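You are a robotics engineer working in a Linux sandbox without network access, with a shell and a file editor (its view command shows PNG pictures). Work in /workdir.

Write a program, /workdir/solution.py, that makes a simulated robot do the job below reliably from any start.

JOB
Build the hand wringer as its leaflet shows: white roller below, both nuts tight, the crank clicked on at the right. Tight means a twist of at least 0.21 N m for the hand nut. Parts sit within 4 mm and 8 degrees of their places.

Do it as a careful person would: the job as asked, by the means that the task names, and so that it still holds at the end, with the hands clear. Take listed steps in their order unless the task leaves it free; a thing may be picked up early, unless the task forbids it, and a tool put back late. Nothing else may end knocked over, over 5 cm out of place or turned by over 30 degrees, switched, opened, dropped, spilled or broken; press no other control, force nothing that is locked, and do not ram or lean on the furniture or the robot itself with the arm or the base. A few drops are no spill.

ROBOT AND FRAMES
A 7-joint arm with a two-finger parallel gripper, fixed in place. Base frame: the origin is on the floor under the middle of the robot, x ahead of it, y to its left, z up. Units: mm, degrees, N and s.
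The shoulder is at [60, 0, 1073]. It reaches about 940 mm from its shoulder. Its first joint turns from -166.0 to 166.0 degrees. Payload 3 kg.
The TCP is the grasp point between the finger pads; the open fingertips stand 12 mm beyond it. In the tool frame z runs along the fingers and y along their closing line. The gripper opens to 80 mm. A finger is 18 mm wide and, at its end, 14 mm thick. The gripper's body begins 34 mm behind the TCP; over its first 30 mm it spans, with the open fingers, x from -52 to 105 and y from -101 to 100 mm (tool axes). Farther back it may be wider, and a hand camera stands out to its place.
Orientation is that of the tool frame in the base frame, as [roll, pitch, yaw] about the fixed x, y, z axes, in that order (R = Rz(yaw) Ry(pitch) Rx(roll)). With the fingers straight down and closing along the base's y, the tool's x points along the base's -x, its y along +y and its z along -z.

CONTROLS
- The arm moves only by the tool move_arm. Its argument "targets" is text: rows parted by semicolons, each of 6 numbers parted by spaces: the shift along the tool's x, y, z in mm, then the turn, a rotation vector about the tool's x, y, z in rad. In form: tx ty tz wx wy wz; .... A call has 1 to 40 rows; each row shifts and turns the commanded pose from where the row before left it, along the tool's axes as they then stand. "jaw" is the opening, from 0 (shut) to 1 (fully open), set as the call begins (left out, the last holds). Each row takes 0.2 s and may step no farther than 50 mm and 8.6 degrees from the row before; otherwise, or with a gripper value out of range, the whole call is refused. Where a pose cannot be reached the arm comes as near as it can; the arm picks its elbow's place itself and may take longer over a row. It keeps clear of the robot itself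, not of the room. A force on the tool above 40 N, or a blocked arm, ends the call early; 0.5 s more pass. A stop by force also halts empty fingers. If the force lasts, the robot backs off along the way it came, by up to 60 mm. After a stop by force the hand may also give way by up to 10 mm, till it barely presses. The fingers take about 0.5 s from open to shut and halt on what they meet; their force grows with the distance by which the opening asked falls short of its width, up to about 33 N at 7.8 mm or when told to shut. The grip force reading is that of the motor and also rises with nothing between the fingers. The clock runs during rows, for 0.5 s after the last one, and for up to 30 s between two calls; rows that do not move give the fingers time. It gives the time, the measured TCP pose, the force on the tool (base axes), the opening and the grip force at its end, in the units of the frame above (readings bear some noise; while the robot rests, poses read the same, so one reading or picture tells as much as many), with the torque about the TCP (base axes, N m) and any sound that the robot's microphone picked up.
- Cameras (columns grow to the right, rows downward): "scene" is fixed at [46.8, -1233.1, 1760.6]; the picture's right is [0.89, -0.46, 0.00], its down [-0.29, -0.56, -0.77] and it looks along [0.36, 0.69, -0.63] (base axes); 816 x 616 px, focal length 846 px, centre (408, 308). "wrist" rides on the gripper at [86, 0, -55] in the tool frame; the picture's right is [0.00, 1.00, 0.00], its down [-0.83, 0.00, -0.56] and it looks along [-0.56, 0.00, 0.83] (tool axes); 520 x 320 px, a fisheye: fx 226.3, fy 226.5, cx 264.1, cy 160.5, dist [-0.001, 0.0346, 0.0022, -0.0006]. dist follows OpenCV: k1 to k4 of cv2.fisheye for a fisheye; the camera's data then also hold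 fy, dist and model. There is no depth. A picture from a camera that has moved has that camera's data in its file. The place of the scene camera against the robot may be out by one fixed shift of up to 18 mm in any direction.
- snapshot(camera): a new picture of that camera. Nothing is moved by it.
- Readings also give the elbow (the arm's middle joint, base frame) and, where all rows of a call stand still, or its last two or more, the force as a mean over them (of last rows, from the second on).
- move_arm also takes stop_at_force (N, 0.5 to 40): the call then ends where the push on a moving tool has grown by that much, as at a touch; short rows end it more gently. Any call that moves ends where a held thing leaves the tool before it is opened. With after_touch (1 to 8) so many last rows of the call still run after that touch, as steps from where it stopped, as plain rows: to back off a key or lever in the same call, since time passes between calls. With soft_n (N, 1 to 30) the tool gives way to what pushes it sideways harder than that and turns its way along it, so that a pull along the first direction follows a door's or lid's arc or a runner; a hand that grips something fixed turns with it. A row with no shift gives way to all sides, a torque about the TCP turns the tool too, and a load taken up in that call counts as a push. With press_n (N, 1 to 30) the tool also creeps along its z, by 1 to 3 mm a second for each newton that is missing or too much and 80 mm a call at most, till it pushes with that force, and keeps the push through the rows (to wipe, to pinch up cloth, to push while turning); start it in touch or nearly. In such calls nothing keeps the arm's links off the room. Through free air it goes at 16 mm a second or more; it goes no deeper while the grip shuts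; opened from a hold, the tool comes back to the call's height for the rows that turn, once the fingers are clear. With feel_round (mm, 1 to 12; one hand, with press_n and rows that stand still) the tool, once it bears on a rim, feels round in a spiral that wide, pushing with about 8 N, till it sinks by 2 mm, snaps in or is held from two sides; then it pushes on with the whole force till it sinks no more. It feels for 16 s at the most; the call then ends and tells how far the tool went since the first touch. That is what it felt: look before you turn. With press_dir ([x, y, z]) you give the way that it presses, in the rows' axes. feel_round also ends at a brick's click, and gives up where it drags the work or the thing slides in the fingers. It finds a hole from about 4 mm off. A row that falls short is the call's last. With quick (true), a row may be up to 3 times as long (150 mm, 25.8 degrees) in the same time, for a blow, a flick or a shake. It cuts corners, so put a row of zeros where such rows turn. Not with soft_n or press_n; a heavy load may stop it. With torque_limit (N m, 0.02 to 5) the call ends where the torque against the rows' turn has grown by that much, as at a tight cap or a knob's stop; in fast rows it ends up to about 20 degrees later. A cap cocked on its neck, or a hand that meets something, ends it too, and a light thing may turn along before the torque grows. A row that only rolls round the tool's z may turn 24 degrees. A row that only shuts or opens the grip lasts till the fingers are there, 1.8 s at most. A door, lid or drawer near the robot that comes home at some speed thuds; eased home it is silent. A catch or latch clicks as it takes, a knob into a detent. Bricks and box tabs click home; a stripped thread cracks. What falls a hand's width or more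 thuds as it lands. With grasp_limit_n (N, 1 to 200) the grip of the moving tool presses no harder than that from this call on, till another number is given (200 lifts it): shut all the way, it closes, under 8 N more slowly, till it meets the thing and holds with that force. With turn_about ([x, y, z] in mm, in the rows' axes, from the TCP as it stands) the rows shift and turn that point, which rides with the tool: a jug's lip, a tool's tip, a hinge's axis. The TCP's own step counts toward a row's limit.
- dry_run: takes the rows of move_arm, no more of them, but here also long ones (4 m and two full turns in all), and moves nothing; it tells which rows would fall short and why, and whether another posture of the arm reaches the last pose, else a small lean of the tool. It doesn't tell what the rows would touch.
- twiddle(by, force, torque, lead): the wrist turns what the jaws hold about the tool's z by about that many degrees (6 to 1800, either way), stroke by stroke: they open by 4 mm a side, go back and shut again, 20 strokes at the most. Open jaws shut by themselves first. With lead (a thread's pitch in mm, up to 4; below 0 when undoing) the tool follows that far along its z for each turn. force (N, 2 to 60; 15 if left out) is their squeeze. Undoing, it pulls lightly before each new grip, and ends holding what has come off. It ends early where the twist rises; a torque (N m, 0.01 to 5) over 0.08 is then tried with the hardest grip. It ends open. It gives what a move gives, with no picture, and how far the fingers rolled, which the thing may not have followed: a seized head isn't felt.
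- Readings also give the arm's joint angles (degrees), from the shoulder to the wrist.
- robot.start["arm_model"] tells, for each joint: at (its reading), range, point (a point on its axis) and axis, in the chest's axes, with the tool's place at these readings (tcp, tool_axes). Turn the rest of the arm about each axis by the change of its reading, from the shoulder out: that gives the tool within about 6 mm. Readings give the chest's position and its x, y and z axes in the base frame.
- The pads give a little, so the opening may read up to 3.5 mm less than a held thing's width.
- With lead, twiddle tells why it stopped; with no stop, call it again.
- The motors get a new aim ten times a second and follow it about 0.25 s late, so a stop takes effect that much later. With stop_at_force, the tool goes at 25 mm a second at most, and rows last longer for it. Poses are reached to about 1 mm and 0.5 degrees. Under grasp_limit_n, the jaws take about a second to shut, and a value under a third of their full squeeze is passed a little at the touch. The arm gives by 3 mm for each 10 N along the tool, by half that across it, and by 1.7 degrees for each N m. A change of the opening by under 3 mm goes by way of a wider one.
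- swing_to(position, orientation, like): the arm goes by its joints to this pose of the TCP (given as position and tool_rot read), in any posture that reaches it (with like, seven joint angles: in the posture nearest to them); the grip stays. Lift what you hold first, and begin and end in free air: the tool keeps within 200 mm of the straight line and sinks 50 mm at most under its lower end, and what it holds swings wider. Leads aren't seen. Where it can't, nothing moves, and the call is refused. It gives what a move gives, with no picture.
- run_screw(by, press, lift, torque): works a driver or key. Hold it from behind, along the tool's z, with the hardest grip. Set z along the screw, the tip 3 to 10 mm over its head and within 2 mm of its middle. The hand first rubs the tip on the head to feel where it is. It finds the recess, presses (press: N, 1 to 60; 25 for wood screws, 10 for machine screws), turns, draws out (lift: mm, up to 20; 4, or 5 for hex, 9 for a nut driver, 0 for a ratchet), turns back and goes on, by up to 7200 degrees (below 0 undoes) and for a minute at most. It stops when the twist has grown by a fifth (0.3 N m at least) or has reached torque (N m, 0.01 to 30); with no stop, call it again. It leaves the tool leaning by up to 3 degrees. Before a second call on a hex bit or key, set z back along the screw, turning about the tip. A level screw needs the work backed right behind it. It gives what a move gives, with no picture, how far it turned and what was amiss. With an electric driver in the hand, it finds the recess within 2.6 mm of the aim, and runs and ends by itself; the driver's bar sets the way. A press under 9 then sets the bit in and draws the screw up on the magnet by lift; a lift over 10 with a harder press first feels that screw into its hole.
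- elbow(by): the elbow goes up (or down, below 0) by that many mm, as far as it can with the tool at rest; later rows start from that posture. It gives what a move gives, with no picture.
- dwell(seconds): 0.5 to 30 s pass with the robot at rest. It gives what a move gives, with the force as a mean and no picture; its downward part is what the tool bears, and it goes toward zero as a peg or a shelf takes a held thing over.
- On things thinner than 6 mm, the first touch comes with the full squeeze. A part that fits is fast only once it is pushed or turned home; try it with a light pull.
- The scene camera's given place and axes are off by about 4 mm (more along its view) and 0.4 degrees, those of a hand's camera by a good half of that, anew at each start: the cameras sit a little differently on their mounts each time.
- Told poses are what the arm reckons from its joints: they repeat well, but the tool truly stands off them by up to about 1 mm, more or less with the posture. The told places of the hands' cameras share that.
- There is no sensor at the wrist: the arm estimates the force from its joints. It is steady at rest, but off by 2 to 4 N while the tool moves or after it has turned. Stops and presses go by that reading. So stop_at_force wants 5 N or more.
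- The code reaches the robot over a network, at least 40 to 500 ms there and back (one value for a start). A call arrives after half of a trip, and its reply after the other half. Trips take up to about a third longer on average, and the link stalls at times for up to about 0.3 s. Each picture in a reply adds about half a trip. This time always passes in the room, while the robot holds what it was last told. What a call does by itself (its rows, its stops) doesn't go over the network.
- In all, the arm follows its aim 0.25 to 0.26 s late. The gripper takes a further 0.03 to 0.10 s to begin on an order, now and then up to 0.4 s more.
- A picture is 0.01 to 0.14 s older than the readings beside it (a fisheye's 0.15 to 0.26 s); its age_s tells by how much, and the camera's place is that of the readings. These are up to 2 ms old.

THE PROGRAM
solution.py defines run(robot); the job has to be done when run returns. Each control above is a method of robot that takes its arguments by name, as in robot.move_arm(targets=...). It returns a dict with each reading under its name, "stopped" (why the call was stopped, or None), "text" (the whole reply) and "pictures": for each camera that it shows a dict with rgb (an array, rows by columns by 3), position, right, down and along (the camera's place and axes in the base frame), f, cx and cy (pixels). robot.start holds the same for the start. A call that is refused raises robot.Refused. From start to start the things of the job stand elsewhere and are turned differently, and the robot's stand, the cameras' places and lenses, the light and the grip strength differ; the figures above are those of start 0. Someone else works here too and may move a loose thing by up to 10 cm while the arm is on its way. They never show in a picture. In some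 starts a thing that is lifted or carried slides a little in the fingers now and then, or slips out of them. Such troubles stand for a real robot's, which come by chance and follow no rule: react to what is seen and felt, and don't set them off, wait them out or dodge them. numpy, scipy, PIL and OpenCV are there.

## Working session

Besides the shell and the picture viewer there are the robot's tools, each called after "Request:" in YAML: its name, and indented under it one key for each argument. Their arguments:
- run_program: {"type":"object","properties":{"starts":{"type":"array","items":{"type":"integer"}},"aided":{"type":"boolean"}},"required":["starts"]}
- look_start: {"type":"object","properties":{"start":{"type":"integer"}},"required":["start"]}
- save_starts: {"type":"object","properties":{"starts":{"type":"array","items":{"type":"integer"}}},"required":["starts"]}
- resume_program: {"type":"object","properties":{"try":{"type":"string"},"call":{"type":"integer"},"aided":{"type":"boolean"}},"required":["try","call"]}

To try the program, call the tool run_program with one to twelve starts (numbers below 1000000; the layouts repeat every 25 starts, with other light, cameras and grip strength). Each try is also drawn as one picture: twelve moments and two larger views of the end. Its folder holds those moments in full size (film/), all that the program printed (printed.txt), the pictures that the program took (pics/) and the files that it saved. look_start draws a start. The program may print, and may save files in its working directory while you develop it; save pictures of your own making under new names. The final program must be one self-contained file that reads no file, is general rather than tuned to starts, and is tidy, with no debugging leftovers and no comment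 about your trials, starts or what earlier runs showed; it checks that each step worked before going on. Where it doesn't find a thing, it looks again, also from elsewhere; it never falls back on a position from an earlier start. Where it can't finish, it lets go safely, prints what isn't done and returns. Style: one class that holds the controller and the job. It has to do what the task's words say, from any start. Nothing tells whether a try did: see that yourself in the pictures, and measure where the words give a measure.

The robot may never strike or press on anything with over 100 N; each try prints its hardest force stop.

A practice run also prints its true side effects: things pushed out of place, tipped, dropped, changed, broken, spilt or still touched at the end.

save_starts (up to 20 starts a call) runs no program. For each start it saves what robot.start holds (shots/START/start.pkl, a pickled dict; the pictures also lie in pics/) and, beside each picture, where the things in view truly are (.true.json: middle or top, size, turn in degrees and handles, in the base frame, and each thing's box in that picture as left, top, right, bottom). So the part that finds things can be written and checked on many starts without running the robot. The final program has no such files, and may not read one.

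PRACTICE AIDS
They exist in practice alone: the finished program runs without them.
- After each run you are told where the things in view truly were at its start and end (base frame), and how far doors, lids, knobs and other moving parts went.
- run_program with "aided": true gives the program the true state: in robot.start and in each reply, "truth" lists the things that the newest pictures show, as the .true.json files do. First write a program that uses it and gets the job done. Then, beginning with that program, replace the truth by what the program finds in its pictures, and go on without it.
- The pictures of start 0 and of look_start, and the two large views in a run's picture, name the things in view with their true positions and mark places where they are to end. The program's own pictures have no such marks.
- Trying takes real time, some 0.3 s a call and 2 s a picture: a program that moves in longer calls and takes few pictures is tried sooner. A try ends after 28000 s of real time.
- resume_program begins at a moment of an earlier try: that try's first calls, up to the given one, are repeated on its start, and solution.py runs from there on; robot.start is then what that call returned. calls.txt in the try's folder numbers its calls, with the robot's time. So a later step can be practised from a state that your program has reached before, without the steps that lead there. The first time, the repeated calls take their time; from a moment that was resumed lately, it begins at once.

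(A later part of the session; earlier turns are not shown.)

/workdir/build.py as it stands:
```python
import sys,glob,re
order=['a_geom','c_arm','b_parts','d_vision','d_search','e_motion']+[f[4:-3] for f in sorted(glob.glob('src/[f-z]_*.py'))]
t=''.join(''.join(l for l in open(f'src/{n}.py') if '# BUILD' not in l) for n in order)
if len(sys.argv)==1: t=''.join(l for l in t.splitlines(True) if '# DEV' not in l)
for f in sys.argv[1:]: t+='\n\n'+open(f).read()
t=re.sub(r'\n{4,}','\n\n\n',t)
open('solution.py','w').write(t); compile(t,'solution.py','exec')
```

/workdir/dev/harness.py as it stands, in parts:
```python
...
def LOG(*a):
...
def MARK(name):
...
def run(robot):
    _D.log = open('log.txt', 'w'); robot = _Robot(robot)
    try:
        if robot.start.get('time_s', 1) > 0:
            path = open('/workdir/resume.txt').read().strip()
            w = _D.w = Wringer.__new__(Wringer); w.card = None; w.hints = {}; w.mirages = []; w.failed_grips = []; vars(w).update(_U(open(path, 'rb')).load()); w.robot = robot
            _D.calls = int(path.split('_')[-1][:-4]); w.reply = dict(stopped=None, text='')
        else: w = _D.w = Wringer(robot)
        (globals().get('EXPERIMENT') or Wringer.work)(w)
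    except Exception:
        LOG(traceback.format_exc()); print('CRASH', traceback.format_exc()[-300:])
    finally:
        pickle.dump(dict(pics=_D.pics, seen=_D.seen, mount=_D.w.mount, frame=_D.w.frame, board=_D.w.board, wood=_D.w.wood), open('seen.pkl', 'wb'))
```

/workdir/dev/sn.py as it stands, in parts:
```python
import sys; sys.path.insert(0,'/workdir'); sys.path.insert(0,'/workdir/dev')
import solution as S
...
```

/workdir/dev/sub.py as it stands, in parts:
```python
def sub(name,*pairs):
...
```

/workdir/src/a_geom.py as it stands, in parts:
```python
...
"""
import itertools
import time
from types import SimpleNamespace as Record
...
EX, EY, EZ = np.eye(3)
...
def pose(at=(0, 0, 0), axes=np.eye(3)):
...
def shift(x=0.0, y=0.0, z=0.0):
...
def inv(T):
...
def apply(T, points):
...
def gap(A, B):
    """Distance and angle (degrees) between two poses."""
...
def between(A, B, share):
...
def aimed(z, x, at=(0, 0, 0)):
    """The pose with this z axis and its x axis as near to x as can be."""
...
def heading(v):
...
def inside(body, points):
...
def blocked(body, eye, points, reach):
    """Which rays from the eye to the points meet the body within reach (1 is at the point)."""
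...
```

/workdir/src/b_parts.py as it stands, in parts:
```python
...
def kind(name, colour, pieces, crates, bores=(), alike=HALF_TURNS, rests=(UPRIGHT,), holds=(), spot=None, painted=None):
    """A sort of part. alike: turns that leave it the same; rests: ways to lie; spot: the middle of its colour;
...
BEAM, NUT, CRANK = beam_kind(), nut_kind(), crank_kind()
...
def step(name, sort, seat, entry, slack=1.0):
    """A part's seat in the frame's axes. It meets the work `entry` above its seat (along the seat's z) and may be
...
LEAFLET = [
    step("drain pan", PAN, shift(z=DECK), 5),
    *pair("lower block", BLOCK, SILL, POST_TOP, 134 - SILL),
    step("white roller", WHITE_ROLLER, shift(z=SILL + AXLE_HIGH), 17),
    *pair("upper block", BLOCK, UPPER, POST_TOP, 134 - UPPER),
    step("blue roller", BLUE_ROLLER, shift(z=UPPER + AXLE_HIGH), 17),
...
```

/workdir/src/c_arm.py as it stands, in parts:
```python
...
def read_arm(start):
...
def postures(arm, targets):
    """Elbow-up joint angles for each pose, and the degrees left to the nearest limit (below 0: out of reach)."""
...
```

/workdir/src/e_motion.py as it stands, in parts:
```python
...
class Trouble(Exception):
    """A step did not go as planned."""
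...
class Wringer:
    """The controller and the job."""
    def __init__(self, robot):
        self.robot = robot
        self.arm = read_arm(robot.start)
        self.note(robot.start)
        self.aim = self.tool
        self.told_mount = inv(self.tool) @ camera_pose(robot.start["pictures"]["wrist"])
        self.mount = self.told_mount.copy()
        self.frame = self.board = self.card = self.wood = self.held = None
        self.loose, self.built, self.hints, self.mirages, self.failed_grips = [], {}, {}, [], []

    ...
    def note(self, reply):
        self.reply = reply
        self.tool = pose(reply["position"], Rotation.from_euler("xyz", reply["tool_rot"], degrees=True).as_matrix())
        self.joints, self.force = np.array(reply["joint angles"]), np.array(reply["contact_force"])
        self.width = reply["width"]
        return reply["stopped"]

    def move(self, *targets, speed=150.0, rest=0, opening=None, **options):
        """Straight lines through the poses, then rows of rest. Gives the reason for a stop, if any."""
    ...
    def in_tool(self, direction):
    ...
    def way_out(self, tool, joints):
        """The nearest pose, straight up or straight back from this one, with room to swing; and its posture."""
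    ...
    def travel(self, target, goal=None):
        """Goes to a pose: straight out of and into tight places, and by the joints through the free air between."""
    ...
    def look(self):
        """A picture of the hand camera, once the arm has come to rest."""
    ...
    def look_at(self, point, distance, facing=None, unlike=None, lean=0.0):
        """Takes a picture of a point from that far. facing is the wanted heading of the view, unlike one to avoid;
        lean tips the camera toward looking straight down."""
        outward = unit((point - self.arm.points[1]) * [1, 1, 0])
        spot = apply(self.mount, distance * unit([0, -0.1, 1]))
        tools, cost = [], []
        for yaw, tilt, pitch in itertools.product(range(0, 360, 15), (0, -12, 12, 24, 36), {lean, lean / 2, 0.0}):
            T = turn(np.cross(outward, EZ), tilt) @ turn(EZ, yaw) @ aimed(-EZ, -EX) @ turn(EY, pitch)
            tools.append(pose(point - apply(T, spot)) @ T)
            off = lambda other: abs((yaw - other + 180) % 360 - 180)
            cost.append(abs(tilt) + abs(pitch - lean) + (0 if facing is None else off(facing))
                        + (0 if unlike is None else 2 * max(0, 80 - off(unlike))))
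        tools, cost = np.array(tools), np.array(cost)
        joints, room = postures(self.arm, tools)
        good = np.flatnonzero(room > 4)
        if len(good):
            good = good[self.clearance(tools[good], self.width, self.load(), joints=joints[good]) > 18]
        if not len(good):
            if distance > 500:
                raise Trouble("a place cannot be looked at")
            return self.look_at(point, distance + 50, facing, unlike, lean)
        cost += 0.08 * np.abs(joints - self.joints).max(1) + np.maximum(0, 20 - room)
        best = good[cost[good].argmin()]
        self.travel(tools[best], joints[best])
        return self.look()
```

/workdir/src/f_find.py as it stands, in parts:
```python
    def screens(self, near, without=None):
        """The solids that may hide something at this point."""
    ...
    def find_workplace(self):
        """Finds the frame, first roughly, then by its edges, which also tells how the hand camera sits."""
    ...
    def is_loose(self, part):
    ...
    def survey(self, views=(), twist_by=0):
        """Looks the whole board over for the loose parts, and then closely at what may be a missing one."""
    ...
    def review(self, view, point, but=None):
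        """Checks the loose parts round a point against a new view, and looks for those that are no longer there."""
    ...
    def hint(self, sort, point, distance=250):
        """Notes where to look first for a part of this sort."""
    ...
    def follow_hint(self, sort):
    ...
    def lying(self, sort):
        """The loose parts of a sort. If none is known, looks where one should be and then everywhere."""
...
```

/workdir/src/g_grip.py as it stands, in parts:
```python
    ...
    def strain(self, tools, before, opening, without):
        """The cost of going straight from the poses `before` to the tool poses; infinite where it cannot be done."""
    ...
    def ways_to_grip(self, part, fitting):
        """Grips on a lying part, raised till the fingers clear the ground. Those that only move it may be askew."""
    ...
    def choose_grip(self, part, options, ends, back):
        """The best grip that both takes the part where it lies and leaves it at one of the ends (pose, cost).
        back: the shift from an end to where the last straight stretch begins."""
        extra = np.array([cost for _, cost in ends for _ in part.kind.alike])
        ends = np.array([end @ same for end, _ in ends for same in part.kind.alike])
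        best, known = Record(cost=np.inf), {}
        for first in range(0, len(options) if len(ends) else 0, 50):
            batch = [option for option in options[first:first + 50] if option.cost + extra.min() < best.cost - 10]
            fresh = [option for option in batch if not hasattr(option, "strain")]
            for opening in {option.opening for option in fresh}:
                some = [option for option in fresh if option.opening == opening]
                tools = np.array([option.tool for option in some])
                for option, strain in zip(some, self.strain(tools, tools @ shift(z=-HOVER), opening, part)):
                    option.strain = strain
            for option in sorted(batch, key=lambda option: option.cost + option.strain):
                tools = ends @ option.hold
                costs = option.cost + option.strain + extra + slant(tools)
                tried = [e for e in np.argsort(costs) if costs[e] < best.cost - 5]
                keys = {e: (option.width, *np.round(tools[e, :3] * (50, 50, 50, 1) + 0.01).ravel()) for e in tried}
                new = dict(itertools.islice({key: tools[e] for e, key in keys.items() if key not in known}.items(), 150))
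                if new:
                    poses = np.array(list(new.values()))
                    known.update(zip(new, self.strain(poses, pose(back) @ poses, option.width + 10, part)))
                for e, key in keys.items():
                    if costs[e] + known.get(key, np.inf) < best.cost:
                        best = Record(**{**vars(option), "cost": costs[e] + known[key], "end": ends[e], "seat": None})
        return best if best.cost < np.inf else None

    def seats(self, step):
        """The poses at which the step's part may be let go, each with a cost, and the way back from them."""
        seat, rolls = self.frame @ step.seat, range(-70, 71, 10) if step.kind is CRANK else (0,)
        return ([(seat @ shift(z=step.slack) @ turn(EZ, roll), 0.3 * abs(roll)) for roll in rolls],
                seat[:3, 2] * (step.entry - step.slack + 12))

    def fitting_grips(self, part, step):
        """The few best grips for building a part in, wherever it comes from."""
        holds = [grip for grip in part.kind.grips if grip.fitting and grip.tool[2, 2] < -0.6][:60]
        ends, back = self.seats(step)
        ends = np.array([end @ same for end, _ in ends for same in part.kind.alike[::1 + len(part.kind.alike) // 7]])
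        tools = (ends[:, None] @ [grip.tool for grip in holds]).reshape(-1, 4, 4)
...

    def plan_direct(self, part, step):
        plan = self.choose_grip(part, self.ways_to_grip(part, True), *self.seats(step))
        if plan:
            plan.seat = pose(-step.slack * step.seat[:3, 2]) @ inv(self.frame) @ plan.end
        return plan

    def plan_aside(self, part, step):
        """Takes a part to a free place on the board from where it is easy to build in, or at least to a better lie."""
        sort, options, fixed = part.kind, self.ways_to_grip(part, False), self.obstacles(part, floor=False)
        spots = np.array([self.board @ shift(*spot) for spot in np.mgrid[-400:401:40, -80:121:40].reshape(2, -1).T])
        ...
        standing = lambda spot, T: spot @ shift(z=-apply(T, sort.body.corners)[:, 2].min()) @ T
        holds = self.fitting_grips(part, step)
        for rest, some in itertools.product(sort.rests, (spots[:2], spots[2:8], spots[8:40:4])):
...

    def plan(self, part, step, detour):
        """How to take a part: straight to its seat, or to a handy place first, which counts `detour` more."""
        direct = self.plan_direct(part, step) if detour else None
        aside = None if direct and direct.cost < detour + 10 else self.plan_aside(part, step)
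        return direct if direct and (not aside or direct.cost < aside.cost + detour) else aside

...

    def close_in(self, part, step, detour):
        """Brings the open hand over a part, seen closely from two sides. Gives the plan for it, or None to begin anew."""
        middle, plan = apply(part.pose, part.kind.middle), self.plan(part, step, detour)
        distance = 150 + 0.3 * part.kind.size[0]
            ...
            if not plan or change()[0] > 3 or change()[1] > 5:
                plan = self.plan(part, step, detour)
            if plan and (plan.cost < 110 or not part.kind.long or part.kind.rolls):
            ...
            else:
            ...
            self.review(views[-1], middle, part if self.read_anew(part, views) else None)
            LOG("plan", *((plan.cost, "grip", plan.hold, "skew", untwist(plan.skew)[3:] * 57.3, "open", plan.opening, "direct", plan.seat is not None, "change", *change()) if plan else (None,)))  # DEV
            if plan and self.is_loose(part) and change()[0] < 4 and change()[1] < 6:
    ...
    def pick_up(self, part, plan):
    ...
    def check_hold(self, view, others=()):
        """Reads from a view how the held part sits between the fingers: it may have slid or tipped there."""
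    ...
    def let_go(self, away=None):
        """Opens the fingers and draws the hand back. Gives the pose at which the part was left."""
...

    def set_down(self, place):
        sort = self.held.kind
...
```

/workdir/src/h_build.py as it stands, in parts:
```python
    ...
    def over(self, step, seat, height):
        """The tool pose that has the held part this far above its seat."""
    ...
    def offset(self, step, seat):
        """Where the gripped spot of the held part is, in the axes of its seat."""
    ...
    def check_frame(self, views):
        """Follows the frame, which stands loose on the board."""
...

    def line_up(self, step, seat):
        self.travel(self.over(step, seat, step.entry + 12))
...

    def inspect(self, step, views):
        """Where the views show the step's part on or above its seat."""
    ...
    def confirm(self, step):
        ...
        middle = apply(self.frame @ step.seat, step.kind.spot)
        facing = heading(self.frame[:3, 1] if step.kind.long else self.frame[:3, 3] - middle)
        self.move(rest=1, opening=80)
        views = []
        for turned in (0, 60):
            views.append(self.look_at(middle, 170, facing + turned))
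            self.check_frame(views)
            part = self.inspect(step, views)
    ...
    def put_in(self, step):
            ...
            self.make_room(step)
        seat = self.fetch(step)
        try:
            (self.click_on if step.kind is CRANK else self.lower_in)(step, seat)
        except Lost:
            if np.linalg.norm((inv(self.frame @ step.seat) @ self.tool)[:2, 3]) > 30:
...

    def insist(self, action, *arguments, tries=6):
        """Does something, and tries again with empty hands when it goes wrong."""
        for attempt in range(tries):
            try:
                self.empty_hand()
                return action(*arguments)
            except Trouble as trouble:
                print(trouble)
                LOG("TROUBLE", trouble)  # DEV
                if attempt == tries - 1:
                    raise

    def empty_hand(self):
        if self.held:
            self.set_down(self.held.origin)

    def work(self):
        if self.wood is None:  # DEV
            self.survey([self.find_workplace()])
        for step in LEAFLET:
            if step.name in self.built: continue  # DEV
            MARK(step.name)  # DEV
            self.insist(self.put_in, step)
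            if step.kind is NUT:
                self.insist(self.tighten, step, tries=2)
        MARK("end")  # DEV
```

View /workdir/v/a.png

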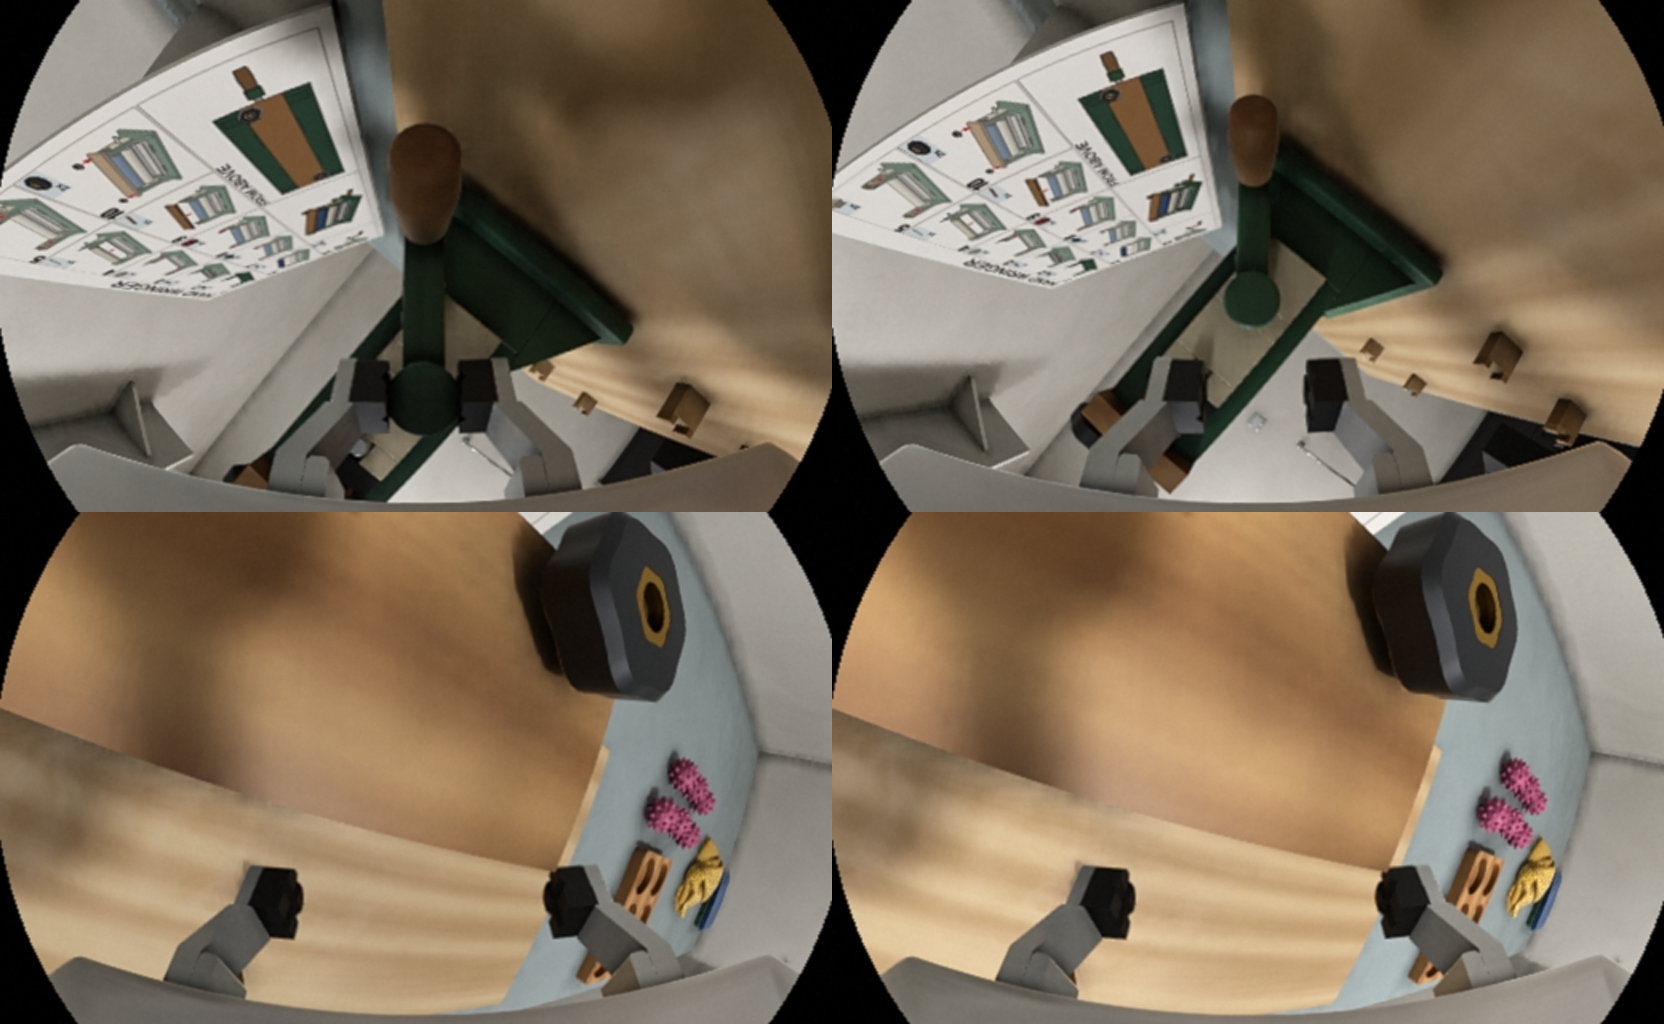

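```bash
cd /workdir && cat dev/sub.py && cat > /tmp/ed.py <<'EOF'
import sys; sys.path.insert(0,'/workdir/dev')
from sub import sub
import re
sub('e_motion', '''        tools, cost = np.array(tools), np.array(cost)
        joints, room = postures(self.arm, tools)
''', '''        tools, cost = np.array(tools), np.array(cost)
        for body, T in self.screens(point)[:-1 if self.held else None]:
            here = apply(inv(T), point)
            if not inside(body, here + 3 * np.r_[np.eye(3), -np.eye(3)]).any():
                cost += 150 * blocked(body, here, (inv(T) @ tools @ self.mount)[:, :3, 3], 1)
        joints, room = postures(self.arm, tools)
''',
'''        self.width = reply["width"]
''', '''        self.width = reply["width"]
        self.clicked = self.clicked or any(sound in str(reply.get("heard")) for sound in ("snap", "click"))
''',
'''        self.arm = read_arm(robot.start)
''', '''        self.arm = read_arm(robot.start)
        self.clicked = False
''')
sub('g_grip', '''"end": ends[e], "seat": None})''', '''"end": ends[e], "direct": False})''',
'''    def seats(self, step):
''', '''    def next_step(self, sort):
        return next(step for step in LEAFLET if step.kind is sort and step.name not in self.built)

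    def seats(self, step):
''',
'''0.3 * abs(roll)) for roll in rolls],''', '''0.3 * abs(roll) + 20 * bool(roll)) for roll in rolls],''',
'''    def fitting_grips(self, part, step):''', '''    def fitting_grips(self, part):''',
'''        ends, back = self.seats(step)
        ends = np.array([end @ same for end, _ in ends for same in part.kind.alike[::''', '''        ends, back = self.seats(self.next_step(part.kind))
        ends = np.array([end @ same for end, _ in ends for same in part.kind.alike[::''',
'''    def plan_direct(self, part, step):
        plan = self.choose_grip(part, self.ways_to_grip(part, True), *self.seats(step))
        if plan:
            plan.seat = pose(-step.slack * step.seat[:3, 2]) @ inv(self.frame) @ plan.end
        return plan

    def plan_aside(self, part, step):
''', '''    def plan_direct(self, part):
        plan = self.choose_grip(part, self.ways_to_grip(part, True), *self.seats(self.next_step(part.kind)))
        if plan:
            plan.direct = True
        return plan

    def plan_aside(self, part, options=None):
''',
'''part.kind, self.ways_to_grip(part, False), self.obstacles''', '''part.kind, options or self.ways_to_grip(part, False), self.obstacles''',
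'''self.fitting_grips(part, step)''', '''self.fitting_grips(part)''',
'''    def plan(self, part, step, detour):''', '''    def plan(self, part, detour):''',
'''self.plan_direct(part, step) if detour''', '''self.plan_direct(part) if detour''',
'''else self.plan_aside(part, step)''', '''else self.plan_aside(part)''',
'''    def close_in(self, part, step, detour):''', '''    def close_in(self, part, detour):''',
'''part.kind.middle), self.plan(part, step, detour)''', '''part.kind.middle), self.plan(part, detour)''',
'''                plan = self.plan(part, step, detour)''', '''                plan = self.plan(part, detour)''',
'''plan.seat is not None, "change"''', '''plan.direct, "change"''')
t=open('/workdir/src/g_grip.py').read()
t=t[:t.index('    def set_down(self, place):')]+'''    def present_hold(self):
        return [Record(hold=inv(self.held.in_hand), width=self.held.width, cost=0.0, strain=0.0)]

    def set_down(self, place):
        """Puts the held part down at the place or, where its hold does not allow that, at another."""
        sort, part = self.held.kind, Record(kind=self.held.kind, pose=place)
        tool = shift(z=3) @ place @ inv(self.held.in_hand)
        if self.strain(tool[None], shift(z=40) @ tool[None], self.held.width + 6, None)[0] == np.inf:
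            plan = self.plan_aside(part, self.present_hold())
            hanging = aimed(-EZ, self.tool[:3, 0]) @ self.held.in_hand
            place = plan.end if plan else pose(apply(place, sort.middle) - apply(hanging, sort.middle)) @ hanging
            LOG("other place", plan and plan.cost, inv(self.frame) @ place)  # DEV
        self.travel(shift(z=40) @ place @ inv(self.held.in_hand))
        view = self.look()
        self.check_hold(view)
        self.review(view, place[:3, 3])
        tool = place @ inv(self.held.in_hand)
        self.move(shift(z=30) @ tool)
        self.move(shift(z=-0.5) @ tool, stop_at_force=7, speed=20)
        self.hint(sort, self.let_go()[:3, 3], 170)

    def fetch(self, step):
        """Ends with a part for the step in the hand, held so that it can be built in."""
        seat, detour = apply(self.frame, step.seat[:3, 3]), 45
        for _ in range(12):
            part = min(self.lying(step.kind), key=lambda other: np.linalg.norm(other.pose[:3, 3] - seat) / 2
                       + np.linalg.norm(other.pose[:3, 3] - self.tool[:3, 3]) - 400 * abs(other.pose[2, 2]))
            plan = self.close_in(part, detour)
            if plan:
                self.pick_up(part, plan)
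                if plan.direct:
                    return
                self.set_down(plan.end)
                detour += 100
        raise Trouble(f"the {step.kind.name} could not be picked up the right way")

    def make_room(self, step):
        """Moves away the parts that would be hard to get at once this step's part is in."""
        future = Record(kind=step.kind, pose=self.frame @ step.seat)
        for part in list(self.loose):
            near = (np.abs(apply(inv(self.frame), part.pose[:3, 3])[:2]) < (270, 130)).all()
            if not near or part.kind.long or not self.is_loose(part):
                continue
            now = self.plan_aside(part)
            self.loose.append(future)
            later = self.plan_aside(part)
            self.loose.pop()
            LOG("room", part.kind.name, now and now.cost, later and later.cost)  # DEV
            if now and (not later or later.cost > now.cost + 30):
                plan = self.close_in(part, None)
                if plan:
                    self.pick_up(part, plan)
                    self.set_down(plan.end)
                self.follow_hint(part.kind)
'''
open('/workdir/src/g_grip.py','w').write(t)

t=open('/workdir/src/h_build.py').read()
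a=t.index('    def line_up('); b=t.index('    def inspect(')
t=t[:a]+'''    def line_up(self, step):
        """Brings the held part before its place. Gives its seat, turned to suit the hold."""
        for _ in range(3):
            before = self.held.in_hand
            plan = self.choose_grip(self.held, self.present_hold(), *self.seats(step))
            if not plan:
                break
            seat = pose(-step.slack * step.seat[:3, 2]) @ inv(self.frame) @ plan.end
            self.travel(self.over(step, seat, step.entry + 12))
            view = self.look()
            self.check_hold(view)
            self.check_frame([view])
            if gap(before, self.held.in_hand)[1] < 5:
                self.move(self.over(step, seat, step.entry + 10), self.over(step, seat, step.entry + 4), speed=50)
                MARK("lined")  # DEV
                return seat
        raise Trouble(f"the {step.name} sits badly in the fingers")

    def feel(self, step, radius, force):
        self.move(rest=10, press_n=force, feel_round=radius, press_dir=self.in_tool(-(self.frame @ step.seat)[:3, 2]))

    def lower_in(self, step):
        """Lowers the held part into its place, feeling for it where it catches, and lets go once it is deep enough."""
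        deep_enough = lambda: self.offset(step, seat)[2] < step.slack + 2.5
        for radius in (3, 6):
            seat = self.line_up(step)
            self.move(self.over(step, seat, step.slack - 1), stop_at_force=7, speed=15)
            for _ in range(2):
                if not deep_enough():
                    self.feel(step, radius, 8)
            if deep_enough():
                return self.let_go(away=EZ * (step.entry - step.slack + 30))
            self.move(shift(z=step.entry + 12 - self.offset(step, seat)[2]) @ self.aim, speed=50)
        raise Trouble(f"the {step.name} does not go in")

    def click_on(self, step):
        """Pushes the crank onto the shaft, tries it with a light pull and leaves the roller in the middle of its play."""
        for radius, force in ((3, 12), (5, 14), (5, 17)):
            seat, self.clicked = self.line_up(step), False
            self.move(self.over(step, seat, -3), stop_at_force=6, speed=10)
            for _ in range(2):
                if not self.clicked:
                    self.feel(step, radius, force)
            pushed, outward = self.tool, self.frame[:3, 0]
            if self.offset(step, seat)[2] < 4 or self.clicked:
                holds = self.move(pose(11 * outward) @ self.aim, stop_at_force=7, speed=8)
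                if holds and self.offset(step, seat)[2] < 6:
                    self.move(between(pushed, self.tool, 0.5), speed=8)
                    return self.let_go()
            self.move(pose((step.entry + 12 - self.offset(step, seat)[2]) * outward) @ self.aim, stop_at_force=12, speed=20)
        raise Trouble("the crank does not click on")

'''+t[b:]
t=t.replace('''        facing = heading(self.frame[:3, 1] if step.kind.long else self.frame[:3, 3] - middle)
        self.move(rest=1, opening=80)
        views = []
        for turned in (0, 60):
            views.append(self.look_at(middle, 170, facing + turned))
''','''        facing = heading(self.frame[:3, 1] if step.kind.long else self.frame[:3, 3] - middle)
        views = []
        for turned in (None, 0, 60):
            views.append(self.look() if turned is None else self.look_at(middle, 170, facing + turned))
''')
t=t.replace('''        seat = self.fetch(step)
        try:
            (self.click_on if step.kind is CRANK else self.lower_in)(step, seat)
''','''        self.fetch(step)
        try:
            (self.click_on if step.kind is CRANK else self.lower_in)(step)
''')
a=t.index('    def insist(')
t=t[:a]+'''    def insist(self, action, *arguments, tries=6):
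        """Does something, and tries again with empty hands when it goes wrong."""
        for attempt in range(tries):
            try:
                if self.held:
                    self.set_down(self.held.origin)
                return action(*arguments)
            except (Trouble, self.robot.Refused) as trouble:
                LOG("TROUBLE", trouble)  # DEV
                if attempt == tries - 1:
                    raise Trouble(str(trouble)) from trouble
                print(f"Trying again: {trouble}.")

    def get_bearings(self):
        if getattr(self, "resumed", False): return  # DEV
        self.survey([self.find_workplace()])

    def stand_back(self):
        self.move(self.way_out(self.aim, self.joints)[0], speed=100)
        self.move(shift(z=40) @ self.aim, opening=80)

    def work(self):
        to_do = list(LEAFLET)
        to_do = [step for step in to_do if step.name not in self.built]  # DEV
        try:
            self.insist(self.get_bearings, tries=3)
            while to_do:
                MARK(to_do[0].name)  # DEV
                self.insist(self.put_in, to_do[0])
                if to_do[0].kind is NUT:
                    self.insist(self.tighten, to_do[0], tries=2)
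                to_do.pop(0)
            print("The wringer is built.")
        except Trouble as trouble:
            print(f"Stopped: {trouble}. Not done: {', '.join(step.name for step in to_do)}.")
        MARK("end")  # DEV
        if self.frame is not None:
            with contextlib.suppress(Trouble):
                self.insist(self.stand_back, tries=3)


def run(robot):
    Wringer(robot).work()
'''
open('/workdir/src/h_build.py','w').write(t)
sub('a_geom','import itertools\n','import contextlib\nimport itertools\n')
t=open('/workdir/dev/harness.py').read()
t=t.replace("w.robot = robot\n","w.robot = robot; w.resumed = True; w.clicked = False\n")
open('/workdir/dev/harness.py','w').write(t)
EOF
python /tmp/ed.py; grep -n "heading(-" src/*.py | head; grep -n "def look_at" -A12 src/e_motion.py
```

```text
def sub(name,*pairs):
    p=f'/workdir/src/{name}.py'; t=open(p).read()
    for a,b in zip(pairs[::2],pairs[1::2]):
        assert t.count(a)==1,(name,t.count(a),a)
        t=t.replace(a,b)
    open(p,'w').write(t)
src/f_find.py:156:        views.append(self.look_at(point, distance + 50 * sort.long, unlike=heading(-views[0].tool[:3, 0]), lean=12))
src/g_grip.py:204:        views = [self.look_at(middle, distance, unlike=plan and heading(-plan.tool[:3, 0]), lean=12)]
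src/g_grip.py:219:                views.append(self.look_at(middle, distance, unlike=heading(-views[0].tool[:3, 0]), lean=12))
184:    def look_at(self, point, distance, facing=None, unlike=None, lean=0.0):
185-        """Takes a picture of a point from that far. facing is the wanted heading of the view, unlike one to avoid;
186-        lean tips the camera toward looking straight down."""
187-        outward = unit((point - self.arm.points[1]) * [1, 1, 0])
188-        spot = apply(self.mount, distance * unit([0, -0.1, 1]))
189-        tools, cost = [], []
190-        for yaw, tilt, pitch in itertools.product(range(0, 360, 15), (0, -12, 12, 24, 36), {lean, lean / 2, 0.0}):
191-            T = turn(np.cross(outward, EZ), tilt) @ turn(EZ, yaw) @ aimed(-EZ, -EX) @ turn(EY, pitch)
192-            tools.append(pose(point - apply(T, spot)) @ T)
193-            off = lambda other: abs((yaw - other + 180) % 360 - 180)
194-            cost.append(abs(tilt) + abs(pitch - lean) + (0 if facing is None else off(facing))
195-                        + (0 if unlike is None else 2 * max(0, 80 - off(unlike))))
196-        tools, cost = np.array(tools), np.array(cost)
```

```bash
cd /workdir && python - <<'EOF'
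import sys; sys.path.insert(0,'/workdir/dev')
from sub import sub
sub('h_build','''        views = []
        for turned in (None, 0, 60):''','''        self.move(rest=1, opening=80)
        views = []
        for turned in (None, 0, 60):''')
EOF
python build.py dev/harness.py
```

```text
(no output)
```

Request:
run_program:
  starts: [1,3,8]
  aided: true

```text
start 1: the program ran to its end; ended at 1035 s after 504 calls; force stops 4, the hardest at 40 N; side effects: dryer ball was pushed out of place; ball holder was pushed out of place; wr frame was pushed out of place; picture: runs/019_start1/film.png
truly, at the start (base frame, mm): drain pan middle [379.0, 571.0, 751.0], turned -128.0 degrees; bearing block middle [13.0, 486.0, 750.0], turned 89.0 degrees; bearing block middle [76.0, 416.0, 762.0], turned -4.0 degrees; bearing block middle [206.0, 602.0, 762.0], turned -38.0 degrees; bearing block middle [118.0, 487.0, 762.0], turned -59.0 degrees; pressure pad middle [81.0, 567.0, 743.0], turned -95.0 degrees; buffer middle [52.0, 517.0, 740.0], turned 148.0 degrees; pressure pad middle [143.0, 309.0, 750.0], turned 146.0 degrees; buffer middle [184.0, 389.0, 752.0], turned 56.0 degrees; drive roller middle [422.0, 220.0, 765.0], turned 45.0 degrees; top roller middle [360.0, 176.0, 765.0], turned 45.0 degrees; top beam middle [782.0, 30.0, 749.0], turned -153.0 degrees; hand nut middle [701.0, 210.0, 750.0], turned -68.0 degrees; hand nut middle [680.0, 96.0, 750.0], turned -86.0 degrees; crank middle [582.0, 15.0, 771.0], turned -103.0 degrees
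truly, at the end (base frame, mm): drain pan middle [772.0, -74.0, 766.0], turned 118.0 degrees; bearing block middle [831.0, -183.0, 848.0], turned -62.0 degrees; bearing block middle [713.0, 37.0, 848.0], turned -62.0 degrees; bearing block middle [713.0, 37.0, 807.0], turned 118.0 degrees; bearing block middle [831.0, -183.0, 807.0], turned 118.0 degrees; drive roller middle [777.0, -84.0, 820.0], turned 28.0 degrees; top roller middle [771.0, -72.0, 861.0], turned -152.0 degrees; top beam middle [772.0, -74.0, 908.0], turned 118.0 degrees; hand nut middle [695.0, 28.0, 923.0], turned 166.0 degrees; crank middle [733.0, -260.0, 771.0], turned -108.0 degrees; wringer frame middle [772.0, -73.0, 835.0], turned -62.0 degrees; wringer board middle [621.0, -2.0, 747.0], turned -51.0 degrees; dryer ball middle [1003.0, -110.0, 756.0], turned -88.0 degrees; dryer ball middle [1050.0, -149.0, 756.0], turned 179.0 degrees; dryer ball middle [1069.0, -65.0, 756.0], turned 10.0 degrees; dryer ball middle [1107.0, -216.0, 756.0], turned 135.0 degrees
Trying again: the right hand nut is not seen in its place.
Trying again: the arm did not get there (None).
Trying again: the arm did not get there (the force on the tool passed its limit at 40 N (the readings are from after the stop); the commanded pose is now the measured one).
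Trying again: the arm did not get there (the force on the tool passed its limit at 40 N (the readings are from after the stop); the commanded pose is now the measured one).
Trying again: the arm did not get there (the force on the tool passed its limit at 40 N (the readings are from after the stop); the commanded pose is now the measured one).
Stopped: the arm did not get there (the force on the tool passed its limit at 40 N (the readings are from after the stop); the commanded pose is now the measured one). Not done: right hand nut, crank.

start 3: the program ran to its end; ended at 2163 s after 1195 calls; force stops 0; side effects: none; picture: runs/019_start3/film.png
truly, at the start (base frame, mm): drain pan middle [611.0, 452.0, 752.0], turned 88.0 degrees; bearing block middle [462.0, 409.0, 762.0], turned -20.0 degrees; bearing block middle [532.0, 416.0, 762.0], turned 9.0 degrees; bearing block middle [357.0, 511.0, 762.0], turned -157.0 degrees; bearing block middle [354.0, 573.0, 762.0], turned -171.0 degrees; pressure pad middle [433.0, 477.0, 755.0], turned 104.0 degrees; buffer middle [369.0, 376.0, 752.0], turned 43.0 degrees; pressure pad middle [483.0, 655.0, 743.0], turned -19.0 degrees; buffer middle [404.0, 524.0, 752.0], turned -49.0 degrees; drive roller middle [454.0, 157.0, 765.0], turned 0.0 degrees; top roller middle [379.0, 170.0, 765.0], turned 0.0 degrees; top beam middle [498.0, -308.0, 737.0], turned 2.0 degrees; hand nut middle [584.0, -44.0, 750.0], turned -166.0 degrees; hand nut middle [637.0, -204.0, 750.0], turned 115.0 degrees; crank middle [533.0, -97.0, 771.0], turned -78.0 degrees; wringer frame middle [584.0, 170.0, 835.0], turned -90.0 degrees
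truly, at the end (base frame, mm): drain pan middle [586.0, 169.0, 766.0], turned 91.0 degrees; bearing block middle [588.0, 45.0, 807.0], turned -89.0 degrees; crank middle [528.0, -216.0, 753.0], turned 0.0 degrees; dryer ball middle [632.0, -461.0, 756.0], turned -176.0 degrees; dryer ball middle [710.0, -502.0, 756.0], turned -35.0 degrees; ball holder middle [459.0, -530.0, 742.0], turned -90.0 degrees; dryer ball middle [637.0, -547.0, 756.0], turned 137.0 degrees; wringer leaflet middle [778.0, 94.0, 863.0], turned -90.0 degrees; wringer frame middle [586.0, 170.0, 835.0], turned -89.0 degrees; dryer ball middle [712.0, -588.0, 756.0], turned -82.0 degrees; wringer board middle [500.0, 170.0, 747.0], turned -90.0 degrees; dryer ball middle [630.0, -635.0, 756.0], turned 90.0 degrees
Trying again: the bearing block slipped out of the fingers.
Trying again: the crank sits badly in the fingers.
Trying again: the crank sits badly in the fingers.
Trying again: the crank slipped out of the fingers.
solution.py:1780: UserWarning: Gimbal lock detected. Setting third angle to zero since it is not possible to uniquely determine all angles.
  _D.log.write(' '.join(_f(x) for x in a) + '\n'); _D.log.flush()
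Trying again: the crank slipped out of the fingers.
Trying again: the crank could not be picked up the right way.
Stopped: the crank could not be picked up the right way. Not done: crank.

start 8: the program ran to its end; ended at 1272 s after 746 calls; force stops 0; side effects: none; picture: runs/019_start8/film.png
truly, at the start (base frame, mm): drain pan middle [379.0, 653.0, 752.0], turned 133.0 degrees; bearing block middle [96.0, 590.0, 762.0], turned -1.0 degrees; bearing block middle [203.0, 422.0, 762.0], turned 27.0 degrees; bearing block middle [271.0, 428.0, 762.0], turned -128.0 degrees; bearing block middle [148.0, 713.0, 750.0], turned 25.0 degrees; pressure pad middle [247.0, 728.0, 755.0], turned 67.0 degrees; buffer middle [257.0, 660.0, 752.0], turned 81.0 degrees; pressure pad middle [154.0, 608.0, 755.0], turned 63.0 degrees; buffer middle [351.0, 590.0, 752.0], turned 76.0 degrees; drive roller middle [458.0, 326.0, 765.0], turned 45.0 degrees; top roller middle [395.0, 282.0, 765.0], turned 45.0 degrees; top beam middle [793.0, 83.0, 749.0], turned 57.0 degrees; hand nut middle [753.0, 298.0, 750.0], turned 35.0 degrees; hand nut middle [756.0, 207.0, 750.0], turned -2.0 degrees; crank middle [604.0, 123.0, 771.0], turned -104.0 degrees; wringer board middle [480.0, 367.0, 747.0], turned -45.0 degrees
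truly, at the end (base frame, mm): drain pan middle [542.0, 428.0, 766.0], turned 136.0 degrees; bearing block middle [452.0, 515.0, 848.0], turned 136.0 degrees; bearing block middle [631.0, 340.0, 807.0], turned -44.0 degrees; bearing block middle [452.0, 515.0, 807.0], turned -44.0 degrees; bearing block middle [631.0, 340.0, 848.0], turned -44.0 degrees; pressure pad middle [452.0, 515.0, 881.0], turned 136.0 degrees; pressure pad middle [632.0, 340.0, 882.0], turned -45.0 degrees; drive roller middle [551.0, 418.0, 820.0], turned 46.0 degrees; top roller middle [542.0, 426.0, 861.0], turned 46.0 degrees; top beam middle [542.0, 428.0, 908.0], turned -44.0 degrees; hand nut middle [438.0, 500.0, 923.0], turned -116.0 degrees; hand nut middle [646.0, 355.0, 925.0], turned 140.0 degrees; crank middle [605.0, 124.0, 771.0], turned -104.0 degrees; wringer frame middle [542.0, 428.0, 835.0], turned -44.0 degrees; wringer board middle [481.0, 367.0, 747.0], turned -45.0 degrees; wringer leaflet middle [694.0, 611.0, 863.0], turned -58.0 degrees
Trying again: the bearing block slipped out of the fingers.
Trying again: a pose is out of reach.
Stopped: a pose is out of reach. Not done: right hand nut, crank.
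```

```bash
cd /workdir; ./lh 019_start1 . 330 | awk '/MARK left hand nut/{f=1} f' | grep -v "move_  \[" | head -120
```

```text
== MARK left hand nut call 302 cpu 115
   c307 t564 move_ jaw=0.62 [224.4 84.2 97.6] F [-0.21 1.63 -0.50] w 49.60  
 #93 kept hand nut [216.9 59.8 0.35 0.00 -0.00 11.6] score 0.34 pics [73, 74]
   last view 0.28 truth off [0.44 0.83 -0.41]
plan 17.80 grip [0.00 -0.00 15.6 180.0 -20.0 150.0] skew [0.00 0.00 0.00] open 50 direct False change 0.96 0.19
   c312 t572 move_ stop_at_force=10 [217.1 59.4 15.0] F [1.13 -0.00 -0.80] w 49.60  
   c313 t574 move_ jaw=0.00 [217.3 59.3 15.0] F [0.56 -2.12 -0.70] w 31.90 g 43.80  
 #94 held hand nut [219.0 58.8 45.4 0.22 0.49 11.5] score 0.35 pics [75]
   slide [0.52 -0.02 0.51 -0.00 0.54 0.01] [0.35 0.31 0.24 0.22] truth off [-0.66 0.69 -0.80]
 #95 held hand nut [401.9 -124.5 40.2 0.44 0.61 -60.1] score 0.36 pics [76]
   slide [-0.02 -0.02 0.00 -0.01 0.68 0.01] [0.36 0.28 0.34 0.24] truth off [0.19 0.93 -0.49]
   c321 t584 move_ stop_at_force=7 [401.7 -125.4 15.2] F [-0.99 -0.28 1.00] w 31.90  
   c322 t585 move_ jaw=0.52 [401.7 -125.4 15.2] F [0.42 -0.28 -1.40] w 42.00  
   c324 t587 move_ jaw=1.00 [402.0 -140.2 57.1] F [-0.99 0.15 -4.00] w 80.10  
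collect hand nut 1 [0.34]
 #96 found hand nut [401.5 -124.9 0.47 -0.01 -0.01 46.7] score 0.34 pics [77]
   c329 t593 move_ jaw=0.62 [420.0 -143.2 97.5] F [-1.76 0.93 -3.30] w 50.10  
 #97 kept hand nut [401.8 -124.7 0.04 -0.00 -0.01 45.7] score 0.27 pics [78, 79]
 #98 fresh hand nut [401.8 -124.8 -0.30 -0.01 -0.02 63.5] score 0.31 pics [78, 79]
   last view 0.24 truth off [1.01 0.33 0.07]
plan 0.25 grip [0.00 -0.00 14.0 180.0 0.00 0.00] skew [0.00 0.00 0.00] open 50 direct True change 0.84 16.78
   c333 t603 move_ jaw=0.62 [401.9 -125.2 59.8] F [-6.00 5.18 -1.90] w 50.10  
 #99 kept hand nut [401.8 -124.9 -0.38 -0.01 -0.02 64.3] score 0.31 pics [78, 79, 80]
   last view 0.28 truth off [0.99 0.45 0.15]
plan 0.26 grip [-0.00 0.00 14.0 180.0 0.00 165.0] skew [0.00 0.00 0.00] open 50 direct True change 0.14 0.80
   c336 t612 move_ stop_at_force=10 [402.2 -124.7 14.1] F [-0.28 2.26 1.30] w 50.10  
   c337 t613 move_ jaw=0.00 [402.1 -124.8 13.9] F [-0.28 2.55 1.20] w 31.90 g 43.60  
 #100 held hand nut [402.1 -125.6 44.5 0.05 0.76 64.2] score 0.36 pics [81]
   slide [-0.21 0.00 -0.01 -0.00 0.75 0.00] [0.36 0.34 0.36 0.27] truth off [-0.10 0.19 -0.25]
   POSTURE from [21.9 12.3 0.40 117.3 -0.60 50.2 20.4] wanted [49.2 2.72 0.01 131.1 -0.81 45.8 49.6] got [37.0 2.80 12.3 131.0 -1.60 45.9 50.3]
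   POSTURE from [37.0 2.80 12.3 131.0 -1.60 45.9 50.3] wanted [49.2 3.41 0.00 131.4 -0.83 44.7 49.7] got [36.9 3.50 12.3 131.4 -1.80 44.8 50.5]
 #101 held hand nut [-125.3 -21.4 199.8 0.05 0.08 59.9] score 0.33 pics [82]
   slide [0.30 -0.00 -0.14 -0.00 0.03 0.00] [0.33 0.33 0.29 0.28] truth off [-0.47 0.48 0.13]
 #102 frame frame [0.29 0.01 0.01 -0.00 -0.00 -0.00] score 0.73 pics [82]
== MARK lined call 346 cpu 121
   c347 t626 move_ stop_at_force=7 [-125.3 -20.4 194.2] F [0.71 1.27 1.50] w 31.90 {'stopped': "stopped in row 4: touch", 'stopped in row 4': "the force on the tool changed by as much as was asked; the commanded pose now lies on the row's line, as far along as the tool got"} 
offset [-0.53 -0.16 8.15]
offset [-0.53 -0.16 8.15]
offset [-0.53 -0.16 8.15]
   c348 t628 move_ jaw=0.52 [-124.3 -20.5 194.1] F [1.28 2.40 0.90] w 42.00  
   c350 t630 move_ jaw=1.00 [-124.8 -20.7 231.3] F [1.77 0.07 0.50] w 79.80  
 #103 frame frame [0.56 -0.12 -0.01 -0.00 -0.00 0.01] score 0.78 pics [83]
 #104 built hand nut [-125.8 -20.5 179.6 -0.04 0.03 48.1] score 0.33 pics [83]
  truth hand nut [-126.4 -19.2 189.1] 0 -144.00 [922.0, 939.0]
   c352 t632 move_ jaw=0.57 [-125.6 -20.5 231.3] F [1.84 0.14 0.80] w 45.90  
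   POSTURE from [36.7 2.70 12.5 131.0 -1.60 46.0 50.2] wanted [49.1 2.50 -0.00 130.5 0.00 47.0 -40.9] got [33.7 2.50 15.3 130.6 -0.90 46.8 -40.3]
   c355 t638 move_ stop_at_force=10 [-125.3 -20.8 194.7] F [-0.93 -1.06 1.00] w 45.90  
   c356 t705 twidd by=1080 lead=1.25 torque=0.21 [-126.2 -20.3 189.3] F [1.97 -4.40 0.79] w 50.10 {'mean force': [-1.84, -4.59, 0.28], 'fingers rolled': 1040.0, 'strokes': 7} 
   c357 t707 move_ jaw=0.75 [-126.1 -20.5 214.5] F [0.41 -3.40 0.50] w 60.20  
 #105 frame frame [0.88 0.24 -0.01 -0.00 -0.00 -0.01] score 0.73 pics [84]
 #106 built hand nut [-126.4 -20.7 174.7 0.10 0.00 35.4] score 0.32 pics [84]
  truth hand nut [-127.8 -19.6 185.0] 0 -102.00 [919.0, 936.0]
   c359 t709 move_ jaw=0.57 [-127.5 -20.9 214.3] F [0.13 -4.12 0.49] w 46.20  
   c363 t717 move_ stop_at_force=10 [-126.3 -20.4 189.8] F [-0.64 0.36 -1.00] w 46.20  
   c364 t784 twidd by=1080 lead=1.25 torque=0.21 [-127.8 -20.9 186.1] F [1.84 -2.13 0.20] w 48.70 {'mean force': [0.05, -3.0, 0.38], 'fingers rolled': 1040.0, 'strokes': 7} 
   c365 t785 move_ jaw=0.75 [-127.8 -20.6 211.1] F [1.06 -1.63 -1.00] w 59.60  
 #107 frame frame [1.19 0.82 -0.01 0.00 0.00 -0.00] score 0.54 pics [85]
 #108 built hand nut [-129.6 -21.7 171.5 0.12 0.07 11.2] score 0.27 pics [85]
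  truth hand nut [-129.9 -21.5 181.5] 0 -65.00 [915.0, 932.0]
   c367 t787 move_ jaw=0.57 [-130.6 -21.8 210.6] F [1.29 -1.57 -1.30] w 45.60  
   c371 t796 move_ stop_at_force=10 [-129.7 -21.4 186.4] F [0.72 -0.29 0.50] w 45.60  
   c378 t803 move_ jaw=0.00 [-129.6 -22.2 186.4] F [0.85 -3.58 -0.40] w 31.60 g 44.20  
twist -0.05 0.10
   c391 t815 move_ jaw=0.57 [-129.1 -21.7 186.1] F [2.81 0.93 -0.60] w 45.60  
   c399 t825 move_ jaw=0.00 [-129.6 -22.2 186.6] F [0.65 -0.64 -1.89] w 31.40 g 43.90  
twist 0.46 -0.18
   c412 t837 move_ jaw=0.57 [-129.4 -21.7 186.5] F [2.16 -0.15 0.30] w 46.20  
== MARK right hand nut call 413 cpu 122
   c414 t839 move_ jaw=1.00 [-129.6 -21.7 226.0] F [2.73 -1.58 0.10] w 80.10  
   c418 t844 move_ jaw=0.62 [285.2 -10.5 96.7] F [2.87 -1.44 0.80] w 50.10  
 #109 kept hand nut [285.2 -35.8 -0.04 -0.01 -0.01 43.5] score 0.33 pics [86, 87]
   last view 0.25 truth off [-0.18 -0.04 -0.10]
plan 1.98 grip [0.00 0.00 14.0 180.0 0.00 0.00] skew [0.00 0.00 0.00] open 50 direct True change 0.83 1.50
   c421 t852 move_ stop_at_force=10 [285.1 -35.9 14.0] F [0.29 0.57 1.00] w 50.10  
   c422 t854 move_ jaw=0.00 [284.9 -35.9 14.1] F [0.43 0.43 1.60] w 31.90 g 44.10  
 #110 held hand nut [285.0 -35.1 44.6 0.06 -1.00 43.6] score 0.34 pics [88]
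   slide [-0.39 0.01 0.09 0.01 1.06 -0.01] [0.34 0.24 0.27 0.33] truth off [0.57 0.51 -0.14]
 #111 held hand nut [134.9 22.2 196.8 -0.18 -0.40 -120.1] score 0.33 pics [89]
   slide [-0.15 0.01 0.04 0.01 0.52 -0.01] [0.33 0.28 0.22 0.33] truth off [-0.82 0.81 -0.33]
 #112 frame frame [-0.17 0.33 -0.01 0.00 0.00 0.00] score 0.56 pics [89]
== MARK lined call 430 cpu 124
   c431 t868 move_ stop_at_force=7 [145.1 24.9 194.1] F [1.35 0.15 -0.10] w 31.90 {'stopped': "stopped in row 4: touch", 'stopped in row 4': "the force on the tool changed by as much as was asked; the commanded pose now lies on the row's line, as far along as the tool got"} 
offset [15.5 3.55 9.14]
offset [15.5 3.55 9.14]
offset [15.5 3.55 9.14]
   c432 t869 move_ jaw=0.52 [145.0 24.9 194.1] F [1.56 -0.66 -0.20] w 42.00  
   c434 t871 move_ jaw=1.00 [144.8 24.7 230.4] F [0.44 -0.44 -1.39] w 79.80  
 #113 frame frame [1.07 0.85 0.03 -0.00 -0.00 0.04] score 0.37 pics [90]
 #114 built hand nut [175.9 32.3 161.3 0.07 -0.01 0.81] score 0.04 pics [90]
  truth hand nut [-153.0 -26.7 175.4] 0 -177.00 [915.0, 932.0]
  truth hand nut [162.4 27.3 178.5] 28 112.00 [908.0, 944.0]
 #115 frame frame [-0.16 -0.96 0.00 0.00 -0.00 0.02] score 0.41 pics [90, 91]
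 #116 built hand nut [347.9 75.0 153.9 0.00 -0.01 11.5] score 0.01 pics [90, 91]
  truth hand nut [-215.0 -40.1 164.3] 0 -177.00 [915.0, 932.0]
 #117 frame frame [-0.61 -0.42 -0.00 -0.00 0.00 0.02] score 0.47 pics [90, 91, 92]
 #118 built hand nut [2750.7 759.7 97.5 0.01 0.00 0.24] score 0.01 pics [90, 91, 92]
TROUBLE the right hand nut is not seen in its place
TROUBLE the arm did not get there (None)
   c441 t884 swing  [604.6 103.2 138.4] F [3.50 5.70 -1.03] w 79.80 {'stopped': 'the force on the tool passed its limit at 40 N (the readings are from after the stop)', 'stops so far': '1, the hardest at 40 N'} 
   POSTURE from [22.3 13.5 0.80 131.4 -7.00 16.2 -164.6] wanted [8.80 17.2 0.00 127.2 -8.78 18.1 -163.3] got [20.4 13.5 2.20 131.1 -4.80 16.9 -166.5]
TROUBLE the arm did not get there (the force on the tool passed its limit at 40 N (the readings are from after the stop)
   c442 t887 swing  [1169.6 183.9 135.4] F [-7.17 4.05 -0.44] w 79.80 {'stops so far': '1, the hardest at 40 N'} 
   c443 t890 swing  [1546.5 77.3 150.7] F [-3.68 0.27 -0.37] w 79.80 {'stops so far': '1, the hardest at 40 N'} 
   c445 t893 swing  [1898.3 -36.5 150.7] F [6.63 -1.03 -0.22] w 79.80 {'stops so far': '1, the hardest at 40 N'} 
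   c447 t896 swing  [963.0 -76.5 161.7] F [14.2 -3.48 -0.97] w 79.80 {'stops so far': '1, the hardest at 40 N'} 
   c448 t897 swing  [30.8 -413.5 149.5] F [11.5 -0.17 -0.45] w 79.80 {'stops so far': '1, the hardest at 40 N'} 
   POSTURE from [5.50 18.9 0.60 108.6 17.1 70.6 35.7] wanted [22.3 -2.08 0.00 139.7 16.1 62.9 27.3] got [13.5 -2.20 8.80 139.8 16.4 62.7 27.2]
   c450 t900 swing  [-663.9 -412.9 150.0] F [14.5 1.78 -0.59] w 79.80 {'stops so far': '1, the hardest at 40 N'} 
   POSTURE from [13.5 -2.20 8.80 139.8 16.4 62.7 27.2] wanted [40.1 0.67 4.40 136.2 16.0 63.6 27.3] got [24.6 0.80 20.1 136.1 15.6 63.7 27.8]
   c451 t902 swing  [-1426.3 -594.3 148.7] F [5.90 2.55 -1.79] w 79.80 {'stops so far': '1, the hardest at 40 N'} 
   c453 t905 swing  [-1749.4 -569.5 148.9] F [4.69 -5.35 -0.75] w 79.80 {'stops so far': '1, the hardest at 40 N'} 
   POSTURE from [63.7 3.60 3.00 132.5 15.6 64.5 27.4] wanted [75.6 0.80 0.00 141.5 41.5 31.9 86.0] got [67.1 0.70 8.60 141.6 41.0 31.8 86.3]
   c455 t908 swing  [-1385.3 -59.5 149.7] F [9.48 -4.89 -1.72] w 79.80 {'stops so far': '1, the hardest at 40 N'} 
collect blue roller 0 []
collect white roller 0 []
collect drain pan 0 []
collect buffer 0 []
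collect crank 1 [0.40 0.12]
 #119 found crank [1065.5 -238.5 -0.01 0.01 -0.00 -57.6] score 0.40 pics [93, 94]
collect bearing block 0 []
```

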